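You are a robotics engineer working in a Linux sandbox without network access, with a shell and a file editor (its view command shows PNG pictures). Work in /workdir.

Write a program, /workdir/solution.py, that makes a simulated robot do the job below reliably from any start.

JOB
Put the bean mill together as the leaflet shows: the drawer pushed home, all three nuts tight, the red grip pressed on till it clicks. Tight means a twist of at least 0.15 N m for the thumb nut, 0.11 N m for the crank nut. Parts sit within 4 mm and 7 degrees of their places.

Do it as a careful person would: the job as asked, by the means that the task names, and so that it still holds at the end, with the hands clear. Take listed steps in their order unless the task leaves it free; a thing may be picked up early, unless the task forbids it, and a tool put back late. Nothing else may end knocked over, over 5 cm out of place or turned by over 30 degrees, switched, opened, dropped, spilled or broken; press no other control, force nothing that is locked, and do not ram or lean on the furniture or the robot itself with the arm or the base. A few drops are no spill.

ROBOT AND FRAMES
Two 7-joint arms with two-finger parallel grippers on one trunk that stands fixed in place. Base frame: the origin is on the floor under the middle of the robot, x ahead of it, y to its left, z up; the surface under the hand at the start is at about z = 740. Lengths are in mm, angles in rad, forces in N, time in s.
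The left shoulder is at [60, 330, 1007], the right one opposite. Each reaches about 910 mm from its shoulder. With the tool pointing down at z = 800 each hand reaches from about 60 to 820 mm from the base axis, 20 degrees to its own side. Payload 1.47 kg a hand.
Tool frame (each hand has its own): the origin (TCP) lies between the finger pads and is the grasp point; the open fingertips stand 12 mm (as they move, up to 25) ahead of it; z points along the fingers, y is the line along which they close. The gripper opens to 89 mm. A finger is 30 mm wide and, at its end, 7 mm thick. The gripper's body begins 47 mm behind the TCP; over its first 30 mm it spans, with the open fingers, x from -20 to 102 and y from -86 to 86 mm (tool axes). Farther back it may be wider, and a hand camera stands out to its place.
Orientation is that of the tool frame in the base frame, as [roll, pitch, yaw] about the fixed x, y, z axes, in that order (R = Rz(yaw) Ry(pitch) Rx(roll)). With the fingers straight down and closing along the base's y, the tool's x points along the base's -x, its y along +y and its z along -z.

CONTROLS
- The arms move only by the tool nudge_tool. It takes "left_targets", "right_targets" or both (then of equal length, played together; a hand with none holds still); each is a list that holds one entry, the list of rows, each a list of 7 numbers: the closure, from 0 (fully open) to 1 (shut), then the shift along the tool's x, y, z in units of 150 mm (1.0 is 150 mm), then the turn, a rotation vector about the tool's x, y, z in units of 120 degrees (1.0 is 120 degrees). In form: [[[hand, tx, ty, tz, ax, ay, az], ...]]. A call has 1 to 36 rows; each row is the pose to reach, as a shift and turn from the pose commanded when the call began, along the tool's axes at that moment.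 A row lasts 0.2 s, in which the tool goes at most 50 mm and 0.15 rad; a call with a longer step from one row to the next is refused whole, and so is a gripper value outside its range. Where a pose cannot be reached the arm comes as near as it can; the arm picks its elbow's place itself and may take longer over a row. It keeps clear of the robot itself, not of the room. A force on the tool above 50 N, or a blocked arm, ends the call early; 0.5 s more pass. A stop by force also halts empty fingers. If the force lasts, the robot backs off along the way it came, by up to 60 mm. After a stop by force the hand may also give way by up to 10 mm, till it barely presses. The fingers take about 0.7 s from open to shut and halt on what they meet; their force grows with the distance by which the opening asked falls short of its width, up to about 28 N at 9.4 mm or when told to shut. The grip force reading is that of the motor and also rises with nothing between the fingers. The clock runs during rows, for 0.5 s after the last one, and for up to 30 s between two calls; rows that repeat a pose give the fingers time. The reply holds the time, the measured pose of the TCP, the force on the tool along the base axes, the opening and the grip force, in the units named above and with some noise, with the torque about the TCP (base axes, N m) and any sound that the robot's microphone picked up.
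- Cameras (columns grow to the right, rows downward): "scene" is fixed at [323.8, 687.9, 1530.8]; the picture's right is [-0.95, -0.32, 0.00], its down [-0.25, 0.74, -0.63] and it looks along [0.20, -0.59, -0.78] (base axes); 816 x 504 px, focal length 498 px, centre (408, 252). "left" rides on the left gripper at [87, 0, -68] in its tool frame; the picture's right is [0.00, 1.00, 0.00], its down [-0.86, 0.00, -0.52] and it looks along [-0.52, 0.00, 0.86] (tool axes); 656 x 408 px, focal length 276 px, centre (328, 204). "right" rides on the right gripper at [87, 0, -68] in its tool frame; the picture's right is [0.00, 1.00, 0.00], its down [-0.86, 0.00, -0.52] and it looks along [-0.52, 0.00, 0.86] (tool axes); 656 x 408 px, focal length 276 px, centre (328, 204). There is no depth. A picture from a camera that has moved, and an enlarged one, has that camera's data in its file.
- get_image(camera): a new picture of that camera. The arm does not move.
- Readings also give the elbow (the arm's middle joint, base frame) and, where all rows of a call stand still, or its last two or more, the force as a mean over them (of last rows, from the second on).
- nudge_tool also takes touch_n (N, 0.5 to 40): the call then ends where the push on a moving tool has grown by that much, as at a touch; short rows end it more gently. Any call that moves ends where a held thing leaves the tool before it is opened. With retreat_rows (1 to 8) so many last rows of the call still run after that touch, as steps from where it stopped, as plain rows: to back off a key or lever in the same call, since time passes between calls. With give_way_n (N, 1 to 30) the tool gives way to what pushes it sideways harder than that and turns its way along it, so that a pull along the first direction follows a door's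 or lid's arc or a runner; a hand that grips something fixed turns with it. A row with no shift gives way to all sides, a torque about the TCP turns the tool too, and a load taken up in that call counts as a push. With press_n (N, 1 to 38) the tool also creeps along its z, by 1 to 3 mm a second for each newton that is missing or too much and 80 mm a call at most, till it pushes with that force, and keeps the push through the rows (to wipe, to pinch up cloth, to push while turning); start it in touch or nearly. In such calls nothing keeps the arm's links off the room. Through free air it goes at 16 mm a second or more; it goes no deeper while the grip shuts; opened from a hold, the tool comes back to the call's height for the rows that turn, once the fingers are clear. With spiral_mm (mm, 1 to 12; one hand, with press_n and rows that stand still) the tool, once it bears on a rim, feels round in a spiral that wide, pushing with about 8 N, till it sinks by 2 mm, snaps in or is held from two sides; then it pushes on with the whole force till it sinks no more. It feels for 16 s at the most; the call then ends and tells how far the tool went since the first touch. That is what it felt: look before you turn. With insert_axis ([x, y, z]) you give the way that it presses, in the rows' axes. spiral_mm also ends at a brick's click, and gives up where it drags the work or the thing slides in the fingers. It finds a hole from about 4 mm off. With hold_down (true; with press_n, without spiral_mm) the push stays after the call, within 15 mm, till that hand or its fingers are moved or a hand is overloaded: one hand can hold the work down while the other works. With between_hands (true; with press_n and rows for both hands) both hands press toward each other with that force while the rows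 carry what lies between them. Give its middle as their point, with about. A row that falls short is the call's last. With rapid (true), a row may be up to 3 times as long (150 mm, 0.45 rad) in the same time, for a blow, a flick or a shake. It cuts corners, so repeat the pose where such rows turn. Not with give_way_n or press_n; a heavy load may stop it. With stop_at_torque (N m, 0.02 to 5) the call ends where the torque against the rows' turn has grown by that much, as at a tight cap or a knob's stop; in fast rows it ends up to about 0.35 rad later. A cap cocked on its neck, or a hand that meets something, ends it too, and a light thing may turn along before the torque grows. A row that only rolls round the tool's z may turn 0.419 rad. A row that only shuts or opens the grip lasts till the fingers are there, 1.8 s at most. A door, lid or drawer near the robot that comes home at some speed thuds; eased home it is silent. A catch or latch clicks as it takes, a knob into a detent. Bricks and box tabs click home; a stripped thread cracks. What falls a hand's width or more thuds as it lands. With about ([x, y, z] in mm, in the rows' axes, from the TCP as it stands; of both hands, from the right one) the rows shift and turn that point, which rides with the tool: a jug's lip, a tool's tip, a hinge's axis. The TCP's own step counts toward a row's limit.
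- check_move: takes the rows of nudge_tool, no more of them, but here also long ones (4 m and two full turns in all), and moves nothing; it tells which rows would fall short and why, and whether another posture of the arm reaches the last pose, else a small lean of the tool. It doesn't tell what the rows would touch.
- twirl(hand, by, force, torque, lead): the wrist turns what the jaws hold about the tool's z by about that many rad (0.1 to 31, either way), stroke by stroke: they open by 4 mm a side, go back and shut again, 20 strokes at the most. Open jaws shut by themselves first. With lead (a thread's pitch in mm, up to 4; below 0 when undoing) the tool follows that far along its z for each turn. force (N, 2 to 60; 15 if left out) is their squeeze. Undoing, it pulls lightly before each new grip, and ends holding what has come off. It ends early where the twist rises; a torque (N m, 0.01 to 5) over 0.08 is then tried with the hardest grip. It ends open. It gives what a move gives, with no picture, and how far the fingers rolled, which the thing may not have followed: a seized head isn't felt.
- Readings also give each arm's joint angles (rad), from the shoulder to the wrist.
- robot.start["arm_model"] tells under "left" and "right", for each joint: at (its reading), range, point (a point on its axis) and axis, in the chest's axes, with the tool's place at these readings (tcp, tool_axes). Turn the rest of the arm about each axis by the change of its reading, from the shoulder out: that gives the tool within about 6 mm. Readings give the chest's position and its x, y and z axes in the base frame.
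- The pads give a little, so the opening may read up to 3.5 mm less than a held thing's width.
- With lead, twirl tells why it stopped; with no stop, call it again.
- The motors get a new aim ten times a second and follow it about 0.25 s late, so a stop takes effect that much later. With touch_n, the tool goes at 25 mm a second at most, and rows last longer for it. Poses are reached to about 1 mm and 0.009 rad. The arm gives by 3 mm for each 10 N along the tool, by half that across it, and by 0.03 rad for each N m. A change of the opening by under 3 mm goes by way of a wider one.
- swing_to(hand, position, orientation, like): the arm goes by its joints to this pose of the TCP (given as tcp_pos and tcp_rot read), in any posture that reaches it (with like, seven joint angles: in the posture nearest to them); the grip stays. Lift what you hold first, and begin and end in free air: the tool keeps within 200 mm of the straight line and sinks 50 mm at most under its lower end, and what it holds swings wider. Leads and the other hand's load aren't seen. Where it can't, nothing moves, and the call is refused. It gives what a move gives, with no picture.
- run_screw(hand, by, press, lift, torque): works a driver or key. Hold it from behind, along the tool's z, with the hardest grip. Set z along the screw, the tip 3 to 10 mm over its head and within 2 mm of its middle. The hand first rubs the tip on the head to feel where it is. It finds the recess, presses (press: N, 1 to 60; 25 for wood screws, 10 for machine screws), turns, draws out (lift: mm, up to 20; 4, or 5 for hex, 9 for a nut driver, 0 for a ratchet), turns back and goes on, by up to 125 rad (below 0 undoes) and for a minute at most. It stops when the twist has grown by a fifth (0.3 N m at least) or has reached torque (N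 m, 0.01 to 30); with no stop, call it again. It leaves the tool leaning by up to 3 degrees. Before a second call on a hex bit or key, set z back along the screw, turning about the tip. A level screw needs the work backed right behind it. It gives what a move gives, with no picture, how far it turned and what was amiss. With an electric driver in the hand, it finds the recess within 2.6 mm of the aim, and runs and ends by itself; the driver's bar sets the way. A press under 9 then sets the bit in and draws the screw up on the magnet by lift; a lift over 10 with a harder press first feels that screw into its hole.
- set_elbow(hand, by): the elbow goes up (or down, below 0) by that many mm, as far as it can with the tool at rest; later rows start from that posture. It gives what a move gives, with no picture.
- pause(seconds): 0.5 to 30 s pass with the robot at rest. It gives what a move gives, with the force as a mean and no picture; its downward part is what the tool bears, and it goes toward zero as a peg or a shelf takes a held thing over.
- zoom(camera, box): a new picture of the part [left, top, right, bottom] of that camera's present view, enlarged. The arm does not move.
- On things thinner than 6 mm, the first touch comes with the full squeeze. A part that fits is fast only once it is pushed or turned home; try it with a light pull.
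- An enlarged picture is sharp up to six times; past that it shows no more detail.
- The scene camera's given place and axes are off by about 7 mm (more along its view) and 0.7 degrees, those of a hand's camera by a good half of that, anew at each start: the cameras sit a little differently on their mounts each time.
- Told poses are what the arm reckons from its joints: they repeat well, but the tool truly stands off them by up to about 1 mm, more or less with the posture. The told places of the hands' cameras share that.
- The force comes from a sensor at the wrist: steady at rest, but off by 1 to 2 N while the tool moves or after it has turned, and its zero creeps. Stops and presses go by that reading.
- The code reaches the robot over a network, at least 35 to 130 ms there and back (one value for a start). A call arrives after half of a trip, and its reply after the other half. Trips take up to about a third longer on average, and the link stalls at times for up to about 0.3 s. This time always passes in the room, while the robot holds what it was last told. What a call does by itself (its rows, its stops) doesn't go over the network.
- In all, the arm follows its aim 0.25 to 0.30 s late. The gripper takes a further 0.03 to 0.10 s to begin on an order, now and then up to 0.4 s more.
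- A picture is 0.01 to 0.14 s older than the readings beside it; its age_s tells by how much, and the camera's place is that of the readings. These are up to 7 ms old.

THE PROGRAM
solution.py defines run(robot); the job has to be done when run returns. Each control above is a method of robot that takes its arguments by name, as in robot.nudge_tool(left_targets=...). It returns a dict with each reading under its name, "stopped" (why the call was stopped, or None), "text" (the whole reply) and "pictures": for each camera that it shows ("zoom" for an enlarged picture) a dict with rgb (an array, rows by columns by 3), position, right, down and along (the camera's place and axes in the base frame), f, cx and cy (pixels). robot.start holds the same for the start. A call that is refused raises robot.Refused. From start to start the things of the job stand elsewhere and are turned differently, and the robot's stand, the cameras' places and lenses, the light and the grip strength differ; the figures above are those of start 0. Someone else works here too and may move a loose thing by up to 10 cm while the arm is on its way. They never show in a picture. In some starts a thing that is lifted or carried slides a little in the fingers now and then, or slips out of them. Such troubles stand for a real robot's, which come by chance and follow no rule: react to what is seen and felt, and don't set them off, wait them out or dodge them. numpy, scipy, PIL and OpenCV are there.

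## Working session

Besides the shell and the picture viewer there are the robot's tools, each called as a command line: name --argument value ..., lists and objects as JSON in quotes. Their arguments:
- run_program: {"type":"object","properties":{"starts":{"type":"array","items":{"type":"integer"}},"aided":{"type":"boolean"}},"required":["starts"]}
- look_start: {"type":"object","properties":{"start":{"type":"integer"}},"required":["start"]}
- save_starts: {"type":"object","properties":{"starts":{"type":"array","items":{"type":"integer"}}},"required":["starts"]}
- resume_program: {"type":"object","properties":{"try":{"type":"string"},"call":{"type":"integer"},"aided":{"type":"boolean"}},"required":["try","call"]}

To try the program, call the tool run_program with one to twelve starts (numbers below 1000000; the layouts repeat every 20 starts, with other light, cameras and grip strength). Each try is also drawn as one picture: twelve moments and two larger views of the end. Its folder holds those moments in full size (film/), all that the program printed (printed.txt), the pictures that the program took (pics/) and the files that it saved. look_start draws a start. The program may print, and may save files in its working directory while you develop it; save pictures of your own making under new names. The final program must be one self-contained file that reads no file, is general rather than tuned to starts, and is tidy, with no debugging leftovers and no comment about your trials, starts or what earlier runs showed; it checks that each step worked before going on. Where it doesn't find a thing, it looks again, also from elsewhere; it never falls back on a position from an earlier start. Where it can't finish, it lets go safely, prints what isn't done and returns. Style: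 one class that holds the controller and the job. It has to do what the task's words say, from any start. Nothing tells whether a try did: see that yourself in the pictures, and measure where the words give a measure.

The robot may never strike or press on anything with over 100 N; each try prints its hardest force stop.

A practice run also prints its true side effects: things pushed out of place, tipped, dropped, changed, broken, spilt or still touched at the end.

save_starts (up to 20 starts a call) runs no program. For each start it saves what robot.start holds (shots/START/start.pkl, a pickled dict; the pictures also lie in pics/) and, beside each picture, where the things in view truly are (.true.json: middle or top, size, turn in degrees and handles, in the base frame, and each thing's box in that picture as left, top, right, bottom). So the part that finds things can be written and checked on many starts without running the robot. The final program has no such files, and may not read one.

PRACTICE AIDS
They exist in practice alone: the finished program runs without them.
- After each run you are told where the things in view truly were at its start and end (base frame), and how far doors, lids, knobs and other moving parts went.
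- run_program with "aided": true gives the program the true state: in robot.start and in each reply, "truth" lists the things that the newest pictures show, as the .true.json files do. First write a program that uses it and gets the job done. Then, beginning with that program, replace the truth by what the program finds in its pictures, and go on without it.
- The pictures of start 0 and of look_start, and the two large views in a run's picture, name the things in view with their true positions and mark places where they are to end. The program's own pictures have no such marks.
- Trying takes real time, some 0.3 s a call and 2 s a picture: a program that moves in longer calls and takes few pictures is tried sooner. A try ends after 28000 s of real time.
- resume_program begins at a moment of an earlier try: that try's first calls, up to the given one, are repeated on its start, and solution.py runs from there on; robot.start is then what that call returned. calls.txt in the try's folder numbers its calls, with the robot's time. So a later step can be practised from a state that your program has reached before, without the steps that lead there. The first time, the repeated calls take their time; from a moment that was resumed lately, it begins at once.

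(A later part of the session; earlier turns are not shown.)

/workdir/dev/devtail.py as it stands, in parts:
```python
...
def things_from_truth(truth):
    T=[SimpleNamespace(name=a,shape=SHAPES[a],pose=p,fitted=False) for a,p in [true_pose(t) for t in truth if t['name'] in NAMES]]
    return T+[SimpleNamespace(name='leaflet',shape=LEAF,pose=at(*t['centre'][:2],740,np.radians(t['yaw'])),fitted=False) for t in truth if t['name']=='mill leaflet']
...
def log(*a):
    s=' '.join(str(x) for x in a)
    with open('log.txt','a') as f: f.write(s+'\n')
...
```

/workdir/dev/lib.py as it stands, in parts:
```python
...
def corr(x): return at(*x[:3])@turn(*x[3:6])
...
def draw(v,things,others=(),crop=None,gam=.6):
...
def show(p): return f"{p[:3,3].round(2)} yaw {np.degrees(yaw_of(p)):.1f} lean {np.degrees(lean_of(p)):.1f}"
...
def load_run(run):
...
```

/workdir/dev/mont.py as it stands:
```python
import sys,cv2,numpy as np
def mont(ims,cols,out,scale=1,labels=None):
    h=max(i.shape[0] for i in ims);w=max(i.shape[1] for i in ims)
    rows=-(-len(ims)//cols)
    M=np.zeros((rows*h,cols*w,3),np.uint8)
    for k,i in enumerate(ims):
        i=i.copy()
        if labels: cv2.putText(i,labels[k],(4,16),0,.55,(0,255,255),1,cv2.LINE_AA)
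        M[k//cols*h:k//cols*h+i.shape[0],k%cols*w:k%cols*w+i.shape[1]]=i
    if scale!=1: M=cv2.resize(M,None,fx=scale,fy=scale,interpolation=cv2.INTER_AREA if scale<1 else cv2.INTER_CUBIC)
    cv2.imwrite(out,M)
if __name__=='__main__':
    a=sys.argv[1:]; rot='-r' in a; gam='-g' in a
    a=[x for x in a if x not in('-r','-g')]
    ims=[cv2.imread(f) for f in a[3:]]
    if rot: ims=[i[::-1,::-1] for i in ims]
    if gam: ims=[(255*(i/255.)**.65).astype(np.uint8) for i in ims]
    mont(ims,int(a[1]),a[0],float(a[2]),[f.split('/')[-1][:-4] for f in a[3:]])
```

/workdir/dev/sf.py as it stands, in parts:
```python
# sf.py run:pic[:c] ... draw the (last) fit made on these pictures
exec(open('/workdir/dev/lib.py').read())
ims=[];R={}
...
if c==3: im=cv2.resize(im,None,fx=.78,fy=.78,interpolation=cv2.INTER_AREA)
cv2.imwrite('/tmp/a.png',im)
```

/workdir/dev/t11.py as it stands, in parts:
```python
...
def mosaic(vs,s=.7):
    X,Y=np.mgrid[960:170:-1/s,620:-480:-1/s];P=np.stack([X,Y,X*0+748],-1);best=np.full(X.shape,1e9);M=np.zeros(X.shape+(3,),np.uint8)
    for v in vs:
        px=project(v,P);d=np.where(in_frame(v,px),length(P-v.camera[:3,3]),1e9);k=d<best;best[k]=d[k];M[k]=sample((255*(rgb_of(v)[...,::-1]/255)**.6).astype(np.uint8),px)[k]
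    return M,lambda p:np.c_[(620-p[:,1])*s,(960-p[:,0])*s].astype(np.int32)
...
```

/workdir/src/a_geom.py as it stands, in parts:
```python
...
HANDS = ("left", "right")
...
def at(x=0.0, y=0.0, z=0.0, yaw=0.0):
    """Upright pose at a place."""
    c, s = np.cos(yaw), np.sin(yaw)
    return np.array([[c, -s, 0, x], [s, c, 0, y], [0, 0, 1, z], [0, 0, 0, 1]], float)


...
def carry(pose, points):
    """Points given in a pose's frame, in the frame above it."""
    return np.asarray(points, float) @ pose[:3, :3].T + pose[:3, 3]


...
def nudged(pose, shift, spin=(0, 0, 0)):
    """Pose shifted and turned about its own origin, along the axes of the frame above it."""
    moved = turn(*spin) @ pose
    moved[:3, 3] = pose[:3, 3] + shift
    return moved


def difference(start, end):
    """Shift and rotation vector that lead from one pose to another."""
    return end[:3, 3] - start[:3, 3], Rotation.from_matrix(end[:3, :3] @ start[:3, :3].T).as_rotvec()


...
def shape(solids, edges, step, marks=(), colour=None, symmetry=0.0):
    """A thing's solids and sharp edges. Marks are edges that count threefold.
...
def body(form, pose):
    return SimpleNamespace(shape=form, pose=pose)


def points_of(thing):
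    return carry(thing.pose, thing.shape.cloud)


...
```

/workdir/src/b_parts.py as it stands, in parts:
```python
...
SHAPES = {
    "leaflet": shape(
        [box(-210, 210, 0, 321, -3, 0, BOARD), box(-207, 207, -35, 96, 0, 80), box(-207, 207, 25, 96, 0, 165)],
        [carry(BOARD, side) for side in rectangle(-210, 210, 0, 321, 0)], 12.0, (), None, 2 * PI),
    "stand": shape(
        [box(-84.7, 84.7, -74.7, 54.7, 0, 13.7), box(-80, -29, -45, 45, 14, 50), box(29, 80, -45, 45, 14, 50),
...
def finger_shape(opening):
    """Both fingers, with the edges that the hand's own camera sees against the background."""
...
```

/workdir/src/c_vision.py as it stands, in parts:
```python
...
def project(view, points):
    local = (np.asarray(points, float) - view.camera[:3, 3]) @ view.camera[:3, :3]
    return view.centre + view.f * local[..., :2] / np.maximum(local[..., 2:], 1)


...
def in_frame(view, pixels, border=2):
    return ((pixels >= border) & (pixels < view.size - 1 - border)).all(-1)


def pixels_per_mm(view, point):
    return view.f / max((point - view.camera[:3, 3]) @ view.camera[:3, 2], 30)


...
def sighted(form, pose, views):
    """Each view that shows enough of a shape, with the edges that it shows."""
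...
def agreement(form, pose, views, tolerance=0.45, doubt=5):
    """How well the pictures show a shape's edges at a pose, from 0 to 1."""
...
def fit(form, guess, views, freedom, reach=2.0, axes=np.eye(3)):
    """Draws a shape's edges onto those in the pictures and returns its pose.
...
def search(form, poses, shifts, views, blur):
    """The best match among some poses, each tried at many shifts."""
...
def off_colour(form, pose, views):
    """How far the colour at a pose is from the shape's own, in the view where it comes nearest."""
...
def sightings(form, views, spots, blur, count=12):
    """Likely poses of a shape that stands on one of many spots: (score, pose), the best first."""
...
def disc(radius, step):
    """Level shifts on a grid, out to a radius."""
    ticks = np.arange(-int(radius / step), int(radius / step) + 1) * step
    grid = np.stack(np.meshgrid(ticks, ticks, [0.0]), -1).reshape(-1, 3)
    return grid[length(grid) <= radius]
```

```bash
cd /workdir && cat dev/t11.py; python3 - <<'E'
import re,glob,numpy as np
for f in sorted(glob.glob('/workdir/runs/018_*/log.txt')):
    J=[(m.group(1),[float(x) for x in m.group(2).split()],float(m.group(3))) for m in re.finditer(r'travel (\w).*J\[(.*?)\] e(\d+)',open(f).read())]
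    for h in 'lr':
        A=np.array([j+[e] for k,j,e in J if k==h])
        print(f[-10:-8],h,len(A),'min',A.min(0),'max',A.max(0),'n|j3|>1:',(abs(A[:,2])>1).sum())
E
python3 - <<'E'
import pickle
s=pickle.load(open('/workdir/shots/0/start.pkl','rb'));m=s['arm_model']['left']
for k in m: print(k,m[k])
E
```

```text
from lib import *
def mosaic(vs,s=.7):
    X,Y=np.mgrid[960:170:-1/s,620:-480:-1/s];P=np.stack([X,Y,X*0+748],-1);best=np.full(X.shape,1e9);M=np.zeros(X.shape+(3,),np.uint8)
    for v in vs:
        px=project(v,P);d=np.where(in_frame(v,px),length(P-v.camera[:3,3]),1e9);k=d<best;best[k]=d[k];M[k]=sample((255*(rgb_of(v)[...,::-1]/255)**.6).astype(np.uint8),px)[k]
    return M,lambda p:np.c_[(620-p[:,1])*s,(960-p[:,0])*s].astype(np.int32)
ORDER=['leaflet','stand','hopper','block','bridge','drawer','ring burr','cone burr','auger','grip','bush','thumb nut','thumb nut','crank','crank nut']
for run in sorted(glob.glob('../runs/015*'))[int(sys.argv[1])::int(sys.argv[2])]:
    V,view,fits,truth=load_run(run);th=things_from_truth(truth)
    vs=[view(e) for e in V.values() if not np.allclose(e['correction'],np.eye(4))]
    out=[];cloud=np.zeros((1,3));t0=time.time();M,tr=mosaic(vs)
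    for name in ORDER:
        form=SHAPES[name];blur=.8+form.radius/45;spots=np.mgrid[190:930:1.7*blur,-450:560:1.7*blur,740:741].reshape(3,-1).T
        spots=spots[cKDTree(cloud[:,:2]).query(spots[:,:2],distance_upper_bound=11)[0]>10]
        f=sightings(form,vs,spots,blur);cloud=np.vstack([cloud,carry(f[0][1],form.cloud)]);T=[t.pose for t in th if t.name==name]
        s,p=f[0];b=[s for s,q in f if length(p[:3,3]-q[:3,3])>8 or (form.symmetry>PI and abs(wrapped(yaw_of(p)-yaw_of(q)))>1)]
        q=min(T,key=lambda q:length(p[:3,3]-q[:3,3])) if T else None
        e='?' if q is None else f"({length(p[:3,3]-q[:3,3]):.0f},{np.degrees(wrapped(yaw_of(p)-yaw_of(q),form.symmetry or 1e-9)):.0f})"
        if q is not None and length(p[:3,3]-q[:3,3])<4 and abs(wrapped(yaw_of(p)-yaw_of(q),form.symmetry or 1e-9))<.08: e=''
        out.append(f"{name[:7]}{e}:{s:.2f}|{max(b,default=0):.2f}");blank(form,p,vs)
        if name=='block': blank(SHAPES['spindle'],raised(p,4),vs)
        cv2.polylines(M,[cv2.convexHull(tr(carry(p,form.cloud)))],True,(255,0,255))
        if name=='leaflet':
            for s,q in f[1:]:
                if s>.5: cv2.polylines(M,[cv2.convexHull(tr(carry(q,form.cloud)))],True,(255,0,0))
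    cv2.imwrite(f'/tmp/mos{run[-2:]}.png',M)
    print(run[-2:],f'{time.time()-t0:.0f}s',' '.join(out).replace('0.','.'),flush=True)
60 l 29 min [-1.400e+00 -9.000e-01  0.000e+00  1.700e+00 -3.000e-01  6.000e-01
 -7.000e-01  1.236e+03] max [1.000e-01 5.000e-01 1.800e+00 2.600e+00 5.000e-01 1.500e+00 1.100e+00
 1.304e+03] n|j3|>1: 1
60 r 10 min [-1.100e+00 -9.000e-01  3.000e-01  1.200e+00 -6.000e-01  7.000e-01
 -6.000e-01  1.152e+03] max [2.00e-01 9.00e-01 1.20e+00 2.30e+00 6.00e-01 1.60e+00 2.00e-01 1.28e+03] n|j3|>1: 1
61 l 53 min [-2.400e+00 -1.200e+00  0.000e+00  1.100e+00 -5.000e-01  6.000e-01
 -2.400e+00  1.124e+03] max [3.000e-01 9.000e-01 2.600e+00 2.800e+00 1.200e+00 1.700e+00 1.900e+00
 1.301e+03] n|j3|>1: 21
61 r 20 min [-1.100e+00 -9.000e-01 -1.000e-01  1.000e+00 -6.000e-01  6.000e-01
 -1.700e+00  1.164e+03] max [4.000e-01 9.000e-01 1.200e+00 2.600e+00 2.100e+00 1.600e+00 6.000e-01
 1.304e+03] n|j3|>1: 1
62 l 22 min [-2.200e+00 -9.000e-01  0.000e+00  1.800e+00 -1.100e+00  6.000e-01
 -1.700e+00  1.101e+03] max [-3.0e-01  1.2e+00  2.5e+00  2.6e+00  1.0e+00  1.9e+00  1.7e+00  1.3e+03] n|j3|>1: 15
62 r 10 min [-1.300e+00 -9.000e-01  3.000e-01  2.000e+00  1.000e-01  7.000e-01
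 -6.000e-01  1.224e+03] max [-5.000e-01 -4.000e-01  1.900e+00  2.400e+00  6.000e-01  1.600e+00
 -0.000e+00  1.279e+03] n|j3|>1: 3
63 l 48 min [-1.600e+00 -9.000e-01 -1.000e-01  1.200e+00 -8.000e-01  6.000e-01
 -1.500e+00  1.142e+03] max [3.000e-01 1.000e+00 1.800e+00 2.600e+00 6.000e-01 1.500e+00 6.000e-01
 1.303e+03] n|j3|>1: 18
63 r 27 min [-1.700e+00 -9.000e-01  3.000e-01  6.000e-01 -6.000e-01 -1.700e+00
 -3.100e+00  1.041e+03] max [5.000e-01 1.500e+00 2.000e+00 2.400e+00 2.600e+00 1.600e+00 1.200e+00
 1.279e+03] n|j3|>1: 6
64 l 59 min [-2.100e+00 -9.000e-01 -2.000e-01  1.300e+00 -1.500e+00  3.000e-01
 -1.100e+00  1.173e+03] max [5.000e-01 1.000e+00 2.700e+00 2.900e+00 7.000e-01 1.600e+00 1.700e+00
 1.304e+03] n|j3|>1: 27
64 r 17 min [-1.4e+00 -9.0e-01  3.0e-01  1.3e+00 -6.0e-01  6.0e-01 -6.0e-01  1.2e+03] max [1.0e-01 8.0e-01 1.9e+00 2.7e+00 7.0e-01 1.6e+00 6.0e-01 1.3e+03] n|j3|>1: 6
65 l 38 min [-1.400e+00 -9.000e-01 -3.000e-01  1.400e+00 -5.000e-01  4.000e-01
 -2.100e+00  1.184e+03] max [4.000e-01 8.000e-01 1.800e+00 2.700e+00 2.200e+00 1.500e+00 1.500e+00
 1.303e+03] n|j3|>1: 4
65 r 45 min [-1.80e+00 -9.00e-01 -3.00e-01  1.40e+00 -4.00e-01  6.00e-01 -1.10e+00
  1.22e+03] max [5.000e-01 6.000e-01 2.000e+00 2.700e+00 9.000e-01 1.700e+00 1.700e+00
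 1.304e+03] n|j3|>1: 17
66 l 19 min [-1.400e+00 -9.000e-01  0.000e+00  1.100e+00 -7.000e-01  6.000e-01
 -2.400e+00  1.134e+03] max [2.000e-01 1.000e+00 1.800e+00 2.400e+00 4.000e-01 1.500e+00 8.000e-01
 1.299e+03] n|j3|>1: 1
66 r 6 min [-1.100e+00 -9.000e-01  3.000e-01  2.000e+00  1.000e-01  7.000e-01
 -6.000e-01  1.223e+03] max [-5.00e-01 -4.00e-01  1.30e+00  2.30e+00  6.00e-01  1.60e+00 -0.00e+00
  1.28e+03] n|j3|>1: 1
67 l 58 min [-1.40e+00 -9.00e-01 -7.00e-01  1.80e+00 -5.00e-01 -0.00e+00 -1.30e+00
  1.22e+03] max [1.100e+00 5.000e-01 1.800e+00 2.900e+00 1.000e+00 1.600e+00 2.200e+00
 1.305e+03] n|j3|>1: 4
67 r 22 min [-1.200e+00 -9.000e-01  3.000e-01  1.700e+00 -4.000e-01  7.000e-01
 -1.000e+00  1.204e+03] max [-2.0e-01  4.0e-01  2.1e+00  2.3e+00  8.0e-01  1.6e+00 -0.0e+00  1.3e+03] n|j3|>1: 7
68 l 105 min [-1.400e+00 -1.700e+00 -1.900e+00  1.600e+00 -1.700e+00  6.000e-01
 -6.000e-01  1.006e+03] max [2.800e+00 5.000e-01 1.800e+00 2.700e+00 4.000e-01 2.600e+00 1.700e+00
 1.305e+03] n|j3|>1: 9
68 r 74 min [-1.90e+00 -1.50e+00 -2.00e-01  1.70e+00 -3.00e-01  6.00e-01 -1.20e+00
  1.07e+03] max [4.000e-01 3.000e-01 1.300e+00 2.500e+00 1.600e+00 2.100e+00 7.000e-01
 1.304e+03] n|j3|>1: 10
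69 l 106 min [-1.400e+00 -1.000e+00 -7.000e-01  1.600e+00 -7.000e-01  4.000e-01
 -1.700e+00  1.193e+03] max [1.300e+00 4.000e-01 1.800e+00 2.900e+00 5.000e-01 1.800e+00 2.600e+00
 1.305e+03] n|j3|>1: 4
69 r 55 min [-2.30e+00 -1.90e+00  3.00e-01  1.80e+00  1.00e-01  7.00e-01 -1.50e+00
  9.61e+02] max [-5.00e-01 -4.00e-01  1.90e+00  2.70e+00  1.90e+00  2.60e+00 -0.00e+00
  1.28e+03] n|j3|>1: 9
70 l 16 min [-1.400e+00 -9.000e-01 -1.000e-01  1.800e+00 -0.000e+00  5.000e-01
 -1.900e+00  1.235e+03] max [ 3.000e-01 -0.000e+00  1.800e+00  2.700e+00  4.000e-01  1.500e+00
  6.000e-01  1.305e+03] n|j3|>1: 1
70 r 6 min [-1.100e+00 -9.000e-01  3.000e-01  2.000e+00  1.000e-01  7.000e-01
 -6.000e-01  1.225e+03] max [-5.000e-01 -4.000e-01  1.300e+00  2.300e+00  6.000e-01  1.600e+00
 -0.000e+00  1.279e+03] n|j3|>1: 1
71 l 41 min [-1.900e+00 -9.000e-01 -1.000e-01  1.400e+00 -5.000e-01  6.000e-01
 -1.100e+00  1.194e+03] max [1.000e-01 7.000e-01 2.000e+00 2.700e+00 6.000e-01 1.500e+00 1.500e+00
 1.304e+03] n|j3|>1: 7
71 r 36 min [-1.100e+00 -9.000e-01 -4.000e-01  8.000e-01 -6.000e-01  4.000e-01
 -1.800e+00  1.152e+03] max [7.0e-01 9.0e-01 1.3e+00 2.5e+00 2.1e+00 1.6e+00 6.0e-01 1.3e+03] n|j3|>1: 1
at [1.02887, -0.50405, -0.37455, 2.0635, -0.17785, 1.55282, -2.44137]
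range [[-3.05433, 3.05433], [-2.02458, 2.05949], [-3.05433, 3.05433], [-0.05236, 3.15905], [-3.05433, 3.05433], [-1.65806, 3.10669], [-3.05433, 3.05433]]
point [[60.0, 330.0, 0.0], [60.0, 330.0, 0.0], [-13.0, 451.2, 256.6], [25.5, 424.5, 280.2], [297.2, 213.3, 350.2], [297.2, 213.3, 350.2], [355.3, 164.3, 253.2]]
axis [[0.0, 0.0, -1.0], [0.8567, 0.5158, 0.0], [0.2491, -0.4138, -0.8756], [0.6321, 0.7545, -0.1767], [-0.7643, 0.6446, 0.0182], [0.6447, 0.7644, 0.0001], [0.0001, -0.0002, 1.0]]
slides [False, False, False, False, False, False, False]
tcp [355.3, 164.4, 103.4]
tool_axes [[-1.0, 0.0003, 0.0001], [0.0003, 1.0, 0.0002], [-0.0001, 0.0002, -1.0]]
```

```bash
cd /workdir && for s in 62 64 67; do grep -B3 'slipped out' runs/018_start$s/log.txt | sed -e 's/  */ /g' | cut -c1-250; done; grep -l 'left the tool' runs/*/log.txt runs/*/printed.txt; python3 - <<'E'
import pickle
V,F,T=pickle.load(open('/workdir/runs/018_start62/log.pkl','rb'))
print([t for t in V[-1]['truth'] if 'drawer' in t['name']])
for s in (62,64,67):
    V,F,T=pickle.load(open(f'/workdir/runs/018_start{s}/log.pkl','rb'))
    print([ (t['name'],t['centre']) for t in T if t['name'] in('mill stand',)])
E
```

```text
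 #60 t120 pick_up l [273.9 66.3 804.4] w56.0 F[-0.2 0.2 -0.9] 
 #61 t126 travel l [412.5 3. 869.9] w56.0 F[ 0.3 0. -1.1] J[-1.4 -0.3 2. 2.1 0.4 0.9 -0.4] e1276 
 #62 t129 travel l [454.2 -16.5 848.8] w0.0 F[-0.1 0. -0.2] J[-1.7 -0.5 2.3 2. 0.4 0.9 -1.2] e1253 stopped in row 9 (left hand): the held thing left the tool 
!! Trouble: the drawer slipped out of the fingers.
 #263 t461 open_to r [ 395.6 -269.4 769.5] w25.2 F[ 0.2 -0.2 0. ] 
 fit thumb nut in pick_up pics [93] ok 0.60 moved [-0.4 -0.1 0. ] [0. 0. 0.] -> [ 394.7 -269.5 740. ] yaw -0.0 lean 0.0 ERR [-0.3 0.5 -0.5] yaw -0 truetilt 0
 #265 t462 pick_up r [ 395.5 -269.3 799.4] w0.0 F[ 0.2 -0.3 -0.2] 
!! Trouble: the thumb nut slipped out of the fingers.
 fit cone burr in pick_up pics [56] ok 0.64 moved [ 0.2 -0.2 0. ] [-0. -0. -0.1] -> [345.3 212.1 740. ] yaw 58.4 lean 0.0 ERR [0.3 0.1 0. ] yaw 0 truetilt 0
 #144 t266 pick_up l [345. 212.2 814.2] w21.7 F[-0.1 0. -1.1] 
 #145 t269 travel l [383.6 141.5 979.5] w0.0 F[-0.3 0.1 -0.2] J[-0.1 -0.4 0.5 2.3 0.2 1.2 -0.7] e1295 stopped in row 12 (left hand): the held thing left the tool heard: thud
!! Trouble: the cone burr slipped out of the fingers.
--
 fit thumb nut in pick_up pics [101] ok 0.58 moved [ 0.3 -0.2 0. ] [0. 0. 0.] -> [527.1 18.9 740. ] yaw -0.0 lean 0.0 ERR [0.1 0.9 0.5] yaw -0 truetilt 0
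 #320 t543 pick_up l [526.9 19.4 799.4] w16.1 F[ 0.2 -0.1 -0.5] 
 #321 t544 travel l [526.7 19.6 799.2] w0.0 F[ 0.5 -0.3 0.7] J[ 0.3 0.5 0.3 1.9 -0.2 0.8 -0.1] e1234 stopped in row 2 (left hand): the held thing left the tool 
!! Trouble: the thumb nut slipped out of the fingers.
runs/018_start62/log.txt
runs/018_start67/log.txt
[{'name': 'meal drawer', 'centre': [423.0, -31.0, 784.0], 'size': [56.0, 105.0, 32.0], 'yaw': -92.0, 'tilt': 3, 'foot_top_z': [765.0, 803.0]}]
[('mill stand', [456.0, 96.0, 823.0])]
[('mill stand', [477.0, 104.0, 823.0])]
[('mill stand', [403.0, 50.0, 823.0])]
```

```bash
cd /workdir && cat > dev/t22.py <<'E'
exec(open('/workdir/dev/lib.py').read())
exec(open('/workdir/dev/t11.py').read().split('ORDER')[0].replace('from lib import *',''))
V,view,fits,truth=load_run('runs/018_start68')
vs=[view(V[n]) for n in range(5,23)]
M,tr=mosaic(vs,.9)
cv2.imwrite('/tmp/a.png',M)
for name,c in (('cone burr',(413,304)),('ring burr',(487.5,329))):
    form=SHAPES[name];blur=.8+form.radius/45
    spots=disc(20,1.7*blur)+(*c,740)
    f=sightings(form,vs,spots,blur)
    for s,p in f[:3]: print(name,round(s,2),show(p),off_colour(form,p,vs),[round(agreement(form,p,[v],blur/2),2) for v in vs if in_frame(v,project(v,p[:3,3]))])
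E
rm -f /tmp/a.png; OMP_NUM_THREADS=1 python3 dev/t22.py
```

```text
cone burr 0.29 [416.6 303.9 740. ] yaw 41.9 lean 0.0 0.017888492688031603 [0.58, 0.58, 0.15, 0.16, 0.07, 0.17]
cone burr 0 [0. 0. 0.] yaw 0.0 lean 0.0 0.1456503898786282 [0.0, 0.01, 0.01, 0.01]
ring burr 0.32 [486.9 329.6 740. ] yaw -26.7 lean 0.0 0.009899838273060457 [0.39, 0.41, 0.22]
ring burr 0.24 [492.5 329.4 740. ] yaw 166.9 lean 0.0 0.011625094849510891 [0.33, 0.33, 0.11]
ring burr 0.21 [489.4 337.5 740. ] yaw 66.7 lean 0.0 0.008080774150513398 [0.23, 0.23, 0.2]
```

View /tmp/a.png

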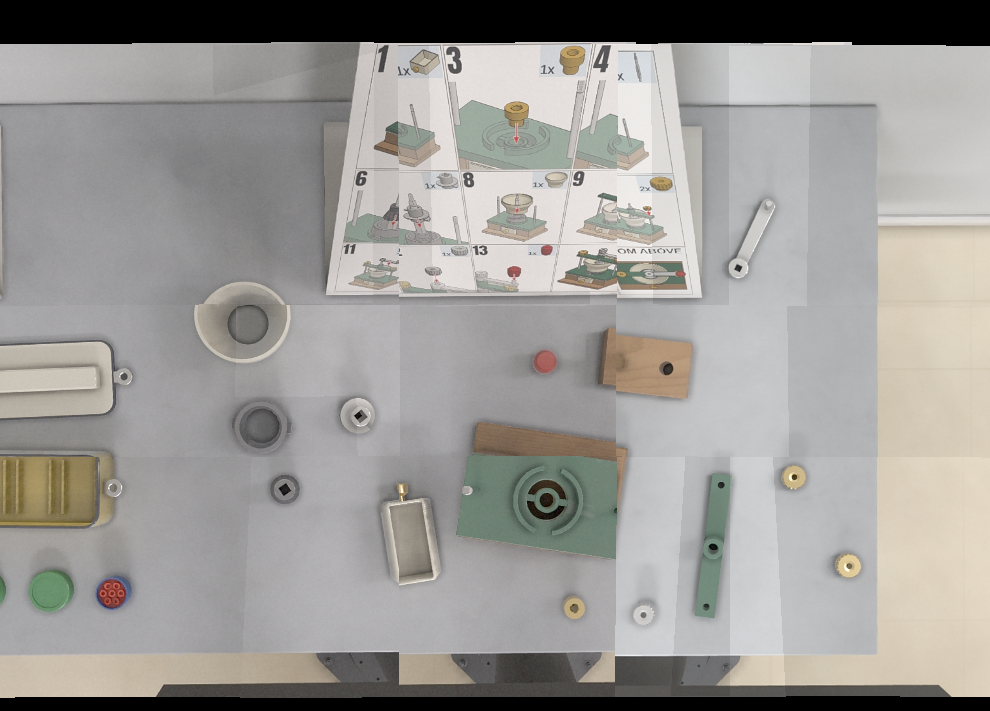

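```bash
cd /workdir && cat > dev/t23.py <<'E'
exec(open('/workdir/dev/lib.py').read())
from scipy.optimize import least_squares
for run in sorted(glob.glob('runs/018*'))[int(sys.argv[1])::2]:
    V,view,fits,truth=load_run(run);th=things_from_truth(truth)
    vs=[view(e) for n,e in V.items() if e['step']==1 and not np.allclose(e['correction'],np.eye(4))][:18]
    obs={h:[] for h in HANDS}
    for t in th:
        if t.name in('leaflet','spindle','stand','block','bridge','drawer'): continue
        for v in vs:
            v.covers=v.covers[:1]+[body(o.shape,o.pose) for o in th if o is not t]
            if in_frame(v,project(v,points_of(t))).mean()<1 or not sighted(t.shape,t.pose,[v]): continue
            p=search(t.shape,[t.pose],disc(10,.6),[v],.5);p=fit(t.shape,p,[v],(2,2,0,0,0,0),.8)
            if agreement(t.shape,p,[v])>.42: obs[v.hand].append((v,carry(t.pose,t.shape.middle),project(v,carry(p,t.shape.middle))))
    for h in HANDS:
        def res(x):
            r=[]
            for v,P,px in obs[h]:
                w=SimpleNamespace(camera=at(x[6],x[7])@v.camera@corr(x),f=v.f,centre=v.centre);r+=list((project(w,P)-px)/pixels_per_mm(w,P))
            return np.r_[r,x[:3]/10,x[6:]/1.5]
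        s=least_squares(res,np.zeros(8),loss='soft_l1',x_scale=[1,1,1,.003,.003,.003,1,1])
        c=[e['correction'] for e in V.values() if e['hand']==h][-1];d,r=difference(np.eye(4),c)
        print(run[-2:],h[0],len(obs[h]),'rms %.1f -> %.1f'%(res(np.zeros(8)).std(),res(s.x).std()),s.x[:3].round(1),np.degrees(s.x[3:6]).round(2),s.x[6:].round(1),' used',d.round(1),np.degrees(r).round(2),flush=True)
E
(OMP_NUM_THREADS=1 python3 dev/t23.py 0 >/tmp/o0 & OMP_NUM_THREADS=1 python3 dev/t23.py 1 >/tmp/o1; wait); sort /tmp/o0 /tmp/o1
```

```text
60 l 15 rms 0.6 -> 0.4 [-0.6  2.8 -0.4] [ 0.48  0.01 -0.04] [-0.1  0. ]  used [-4.  -1.9 -5.4] [-0.09 -0.06 -0.19]
60 r 7 rms 0.6 -> 0.2 [2.9 0.9 1.2] [ 0.22 -0.48  0.07] [-0.2 -0.1]  used [ 2.2  3.6 -6.1] [-0.13 -0.23 -0.34]
61 l 18 rms 0.6 -> 0.3 [0.3 0.7 0.2] [ 0.21 -0.2  -0.03] [-0.1 -0. ]  used [ 1.6 -1.2 -0.8] [ 0.01 -0.09 -0.13]
61 r 4 rms 0.7 -> 0.1 [-2.1  0.2  1.3] [-0.2   0.25  0.3 ] [0. 0.]  used [-1.5 -0.8  3.3] [-0.12 -0.16 -0.18]
62 l 14 rms 1.2 -> 0.4 [-0.9 -3.3 -0.9] [-0.64  0.02 -0.11] [-0.1  0. ]  used [-3.9 -0.8 -6. ] [-0.07 -0.02 -0.09]
62 r 5 rms 1.2 -> 0.2 [-2.2 -1.2 -0.1] [0.02 0.49 0.11] [0.  0.1]  used [1.2 3.5 5.7] [0.03 0.14 0.13]
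63 l 17 rms 0.6 -> 0.2 [0.  0.7 0.1] [-0.01 -0.02 -0.07] [-0.1 -0. ]  used [1.1 2.9 1.9] [-0.16  0.08  0.15]
63 r 9 rms 0.4 -> 0.2 [ 3.7 -1.3  1.6] [-0.14 -0.52 -0.2 ] [-0.1 -0.1]  used [ 2.4  0.1 -3.5] [-0.13 -0.11 -0.43]
64 l 14 rms 1.1 -> 0.3 [-0.4 -0.8  0.7] [-0.2  -0.09  0.11] [0.1 0. ]  used [-0.1  2.1 -2.7] [-0.06 -0.07 -0.13]
64 r 8 rms 0.6 -> 0.2 [-1.5 -2.8 -0. ] [-0.51  0.39  0.01] [0. 0.]  used [ 0.4  2.  -3.1] [-0.1   0.12  0.31]
65 l 9 rms 1.4 -> 0.4 [-2.6 -2.1  0.9] [-0.01  0.46  0.2 ] [-0.1  0. ]  used [-2.1  2.7  3. ] [-0.17 -0.06 -0.22]
65 r 9 rms 0.7 -> 0.3 [ 0.7  2.3 -0.1] [ 0.43 -0.05  0.01] [-0. -0.]  used [-0.2 -2.9 -3.3] [-0.07 -0.13 -0.34]
66 l 14 rms 0.9 -> 0.3 [0.3 0.5 0.8] [ 0.34 -0.12  0.03] [ 0.2 -0. ]  used [-4.7  0.9 -0.6] [0.   0.06 0.27]
66 r 6 rms 1.0 -> 0.2 [-3.3  1.6  0.4] [0.44 0.36 0.17] [-0.   0.1]  used [4.2 0.5 0.4] [ 0.09 -0.1  -0.25]
67 l 14 rms 0.7 -> 0.2 [-0.1 -1.6  0.3] [-0.   -0.03 -0.07] [-0.  0.]  used [ 0.1 -1.4 -0.6] [ 0.02 -0.11 -0.25]
67 r 5 rms 0.5 -> 0.3 [3.2 0.1 1.5] [ 0.14 -0.38 -0.15] [ 0.2 -0.1]  used [-2.7  3.3 -5. ] [-0.13 -0.01 -0.26]
68 l 12 rms 2.8 -> 0.3 [-2.8  2.4  4. ] [0.05 0.17 0.59] [0.  0.1]  used [-5.6  3.9 -5.1] [-0.16 -0.04 -0.27]
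68 r 7 rms 0.8 -> 0.2 [1.5 1.  0.4] [ 0.26 -0.09  0.07] [ 0. -0.]  used [-0.5  4.1 -3.1] [-0.03  0.04  0.14]
69 l 14 rms 0.8 -> 0.2 [-1.1  0.5  0.2] [ 0.21  0.13 -0.06] [0.2 0. ]  used [ 1.9 -1.4 13.9] [0.05 0.17 0.5 ]
69 r 8 rms 0.8 -> 0.2 [ 0.9 -0.6  0.8] [ 0.03 -0.4   0.26] [ 0.1 -0. ]  used [-3.6  3.2  0.4] [-0.13 -0.25 -0.24]
70 l 22 rms 0.6 -> 0.4 [ 1.4  1.  -0.1] [ 0.1  -0.26 -0.02] [ 0.3 -0. ]  used [ 3.2  2.8 -4.9] [-0.13 -0.17 -0.17]
70 r 6 rms 1.2 -> 0.1 [ 0.2 -0.9  1.4] [-0.38 -0.07  0.03] [-0.1 -0. ]  used [0.1 1.2 3.6] [-0.2  -0.12 -0.34]
71 l 12 rms 0.8 -> 0.3 [ 0.6  1.9 -0.2] [ 0.52 -0.24  0.02] [ 0. -0.]  used [-3.7  0.2 -3.7] [ 0.04 -0.01  0.09]
71 r 4 rms 1.2 -> 0.1 [0.4 0.6 0.4] [ 0.33  0.11 -0.14] [-0. -0.]  used [ 0.3 -4.9  2.6] [ 0.05 -0.11 -0.37]
```

```bash
cd /workdir && cat > dev/t24.py <<'E'
exec(open('/workdir/dev/lib.py').read())
ims=[]
for run in sorted(glob.glob('runs/018*')):
    V,view,fits,truth=load_run(run)
    for ns in ((1,2),(3,4)):
        vs=[view(V[n]) for n in ns];e=V[ns[0]];tool=e['tool'];fingers=finger_shape(e['width'])
        for v in vs: v.covers=[]
        camera=vs[0].camera
        depths = [nudged(tool, camera[:3, 2] * depth) for depth in range(-16, 17)]
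        seen0 = search(fingers, depths, disc(14, 0.5) @ camera[:3, :3].T, vs, 0.5)
        seen = fit(fingers, seen0, vs, (5, 5, 5, 0.01, 0.01, 0.01), 1.0)
        print(run[-2:],e['hand'],round(agreement(fingers,seen,vs,.1),2),(difference(tool,seen)[0]@camera[:3,:3]).round(1))
        if run.endswith('68'): ims.append(np.hstack([draw(v,[(fingers,seen)]) for v in vs]))
cv2.imwrite('/tmp/a.png',np.vstack(ims))
E
rm -f /tmp/a.png; OMP_NUM_THREADS=1 python3 dev/t24.py
```

```text
60 right 0.79 [-2.  -3.9  6.2]
60 left 0.69 [4.  1.7 5.4]
61 right 0.71 [ 1.6  0.6 -3.2]
61 left 0.69 [-1.5  1.2  0.8]
62 right 0.74 [-1.4 -3.4 -5.8]
62 left 0.67 [3.9 0.7 6.1]
63 right 0.75 [-2.5 -0.4  3.6]
63 left 0.74 [-1.1 -3.1 -1.8]
64 right 0.73 [-0.5 -2.2  3.1]
64 left 0.67 [ 0.2 -2.3  2.7]
65 right 0.75 [0.2 2.8 3.3]
65 left 0.71 [ 2.  -3.  -2.9]
66 right 0.8 [-4.2 -0.3 -0.4]
66 left 0.73 [ 4.8 -0.9  0.7]
67 right 0.61 [ 2.6 -3.5  5. ]
67 left 0.64 [-0.   1.4  0.6]
68 right 0.7 [ 0.5 -4.2  3.1]
68 left 0.42 [ 5.5 -4.1  5.2]
69 right 0.7 [ 3.9 -3.4 -0.3]
69 left 0.63 [ -1.8   1.5 -13.9]
70 right 0.75 [-0.1 -1.5 -3.5]
70 left 0.77 [-3. -3.  5.]
71 right 0.79 [-0.4  5.  -2.7]
71 left 0.73 [ 3.8 -0.2  3.7]
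```

View /tmp/a.png

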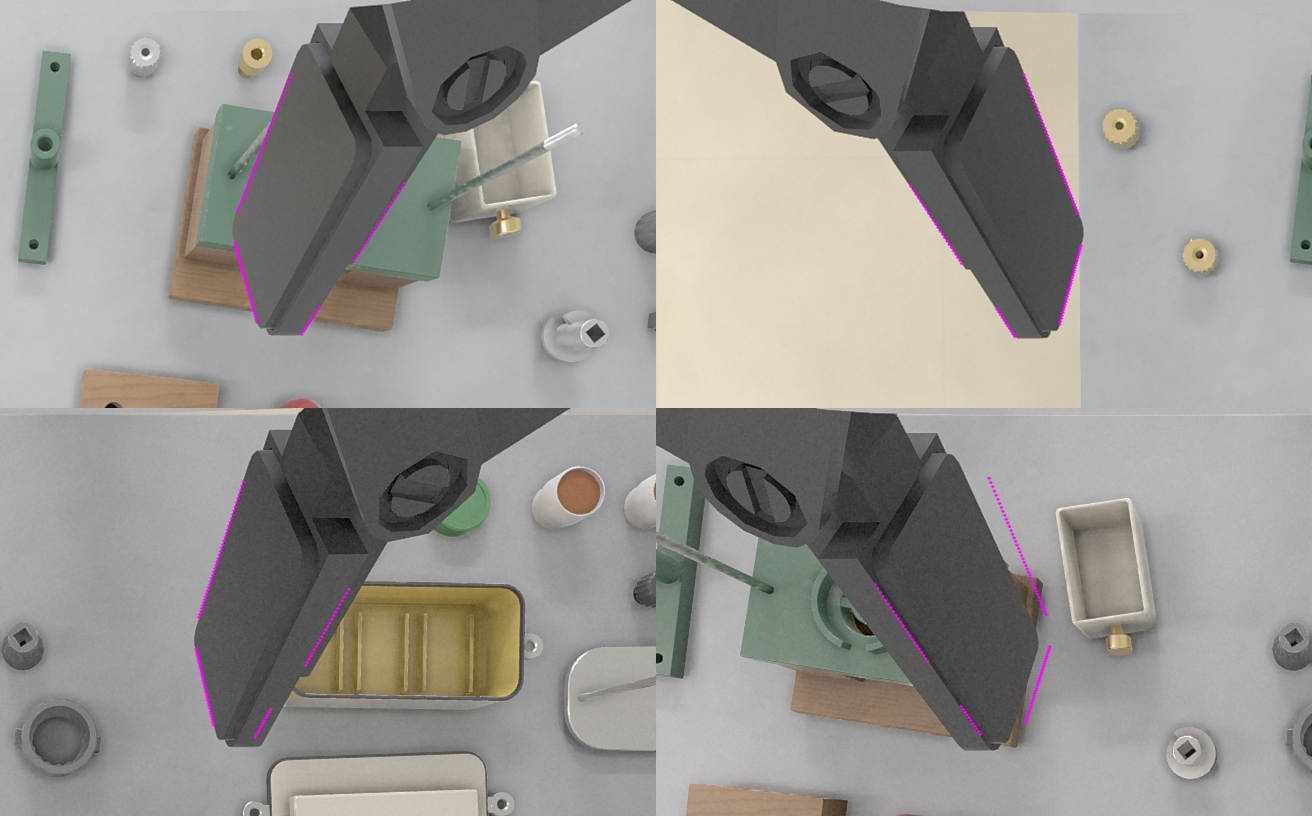

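```bash
cd /workdir && for r in runs/017_* runs/018_*; do echo "$r $(grep -h 'plan hopper' $r/log.txt | cut -c14-)"; grep -h -e 'fit hopper in pick_up' -e 'fit hopper in aim' $r/log.txt | sed -e 's/  */ /g' -e 's/->.*ERR/ERR/' | cut -c16-150; done | head -60; python3 - <<'E'
import re,glob,collections
D=collections.defaultdict(list)
for f in sorted(glob.glob('/workdir/runs/018_*/log.txt')):
    for m in re.finditer(r'fit (.*) in check_seated pics \S+ (\w+) (\S+) moved \[(.*?)\]',open(f).read()):
        D[m.group(1)].append(f"{m.group(3)[1:]}/{float(m.group(4).split()[2]):.0f}")
for k,v in D.items(): print(k,' '.join(v))
E
```

```text
runs/017_start40 
runs/017_start46 
runs/017_start52 left cost 4.1 tilt -0.55
left cost 4.1 tilt -0.55
left cost 4.1 tilt -0.55
left cost 4.1 tilt -0.55
left cost 4.1 tilt -0.55
runs/017_start58 left cost 4.2 tilt 0.55
left cost 4.2 tilt 0.55
left cost 4.2 tilt 0.55
left cost 4.2 tilt 0.55
left cost 4.2 tilt 0.55
runs/018_start60 
runs/018_start61 left cost 4.6 tilt 0.55
pick_up pics [70] ok 0.44 moved [-1.7 0.1 -0. ] [ 0. -0. 0.] ERR [-0.8 0.1 -1. ] yaw 0 truetilt 1
aim pics [74] same 0.39 moved [-0.1 -0.1 -0. ] [-0. 0. 0.] ERR [-0. -1.7 -0.6] yaw 0 truetilt 1
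runs/018_start62 
runs/018_start63 left cost 4.7 tilt 0.55
pick_up pics [69] ok 0.27 moved [-0.6 0.8 0. ] [0. 0. 0.] ERR [ 1.5 -0.8 -3. ] yaw -0 truetilt 5
aim pics [73] SLID 0.33 moved [-0.3 1.6 4.1] [0.4 0.4 0.1] ERR [2. 0.6 2.3] yaw 0 truetilt 5
aim pics [87] same 0.37 moved [ 0.4 0.5 -0. ] [-0. -0. -0.] ERR [ 1. -0.8 -0.2] yaw 0 truetilt 3
runs/018_start64 left cost 4.6 tilt 0.55
pick_up pics [71] ok 0.47 moved [-1.3 -1.3 0. ] [ 0. 0. -0.] ERR [-0.2 -0.3 0. ] yaw -0 truetilt 1
aim pics [75] same 0.45 moved [-0.4 0.2 -0. ] [ 0. -0. 0.] ERR [-1.4 -0.4 -0.2] yaw -0 truetilt 0
runs/018_start65 left cost 4.8 tilt 0.55
pick_up pics [78] ok 0.48 moved [-2.8 0.8 0. ] [ 0. -0. 0.] ERR [-1.6 0.1 -1. ] yaw -0 truetilt 2
aim pics [82] same 0.42 moved [-0.1 -0.1 -0. ] [-0. -0. 0.] ERR [-1.3 0.5 -1.6] yaw 0 truetilt 2
runs/018_start66 
runs/018_start67 left cost 4.5 tilt 0.55
pick_up pics [75] ok 0.24 moved [-0.8 -2.5 0. ] [ 0. 0. -0.] ERR [ 0.7 -1.7 -3. ] yaw 0 truetilt 5
aim pics [79] same 0.27 moved [ 0.4 0.1 -0. ] [ 0. 0. -0.] ERR [-0.4 -1.1 -2.7] yaw 0 truetilt 5
runs/018_start68 
runs/018_start69 left cost 5.2 tilt 0.55
pick_up pics [88] ok 0.52 moved [-0.7 -1.9 0. ] [0. 0. 0.] ERR [-0.3 -1.3 -2. ] yaw 0 truetilt 2
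aim pics [92] SLID 0.29 moved [ 3. 16.4 6.5] [12.6 -4.2 -0. ] ERR [ 0.5 4.6 10.9] yaw 0 truetilt 3
aim pics [106] SLID 0.54 moved [ 6.3 -2. -4.1] [-2.1 -6.3 0.1] ERR [-0.3 0.2 -0.1] yaw -0 truetilt 6
runs/018_start70 
runs/018_start71 left cost 4.6 tilt 0.55
pick_up pics [70] ok 0.24 moved [-1.5 1.6 0. ] [0. 0. 0.] ERR [ 2. 0.3 -2. ] yaw 0 truetilt 5
aim pics [74] SLID 0.23 moved [-2.2 3.8 4.1] [3. 1.9 0.1] ERR [0.8 2.3 0.7] yaw -0 truetilt 5
bush .67/1 .67/1 .62/0 .65/0 .67/1 .66/1 .67/1 .67/0 .67/0
ring burr .62/1 .53/0 .60/0 .64/0 .61/1 .58/2 .59/1 .53/1
spindle .42/-0 .46/1 .56/-0 .41/1 .53/-1 .31/-0 .40/1 .47/-0
cone burr .50/0 .46/0 .46/-1 .51/-0 .50/-1 .46/-0 .50/0
auger .47/-1 .31/0 .56/0 .61/1 .46/0 .54/0 .44/-1
hopper .68/1 .65/1 .68/1 .72/0 .65/1 .64/1 .67/1
bridge .58/0 .44/-1 .41/-0 .48/0 .42/1 .21/6 .44/0
thumb nut .46/0 .47/-0 .50/-0 .44/-1 .43/-0 .38/0 .37/0 .41/-1 .39/-1 .40/1 .41/-0 .23/-2 .41/-0 .26/2 .26/1 .25/1 .23/2 .26/1 .42/-0 .45/0 .46/0 .40/-1 .40/-0 .45/0 .42/-0 .38/-1 .41/-0 .39/0
crank .51/-0 .52/0 .53/1 .52/-0
crank nut .46/0 .41/-0 .47/1 .34/-1 .42/1 .39/1 .42/-0 .29/-3
grip .46/0 .43/-3 .50/0
```

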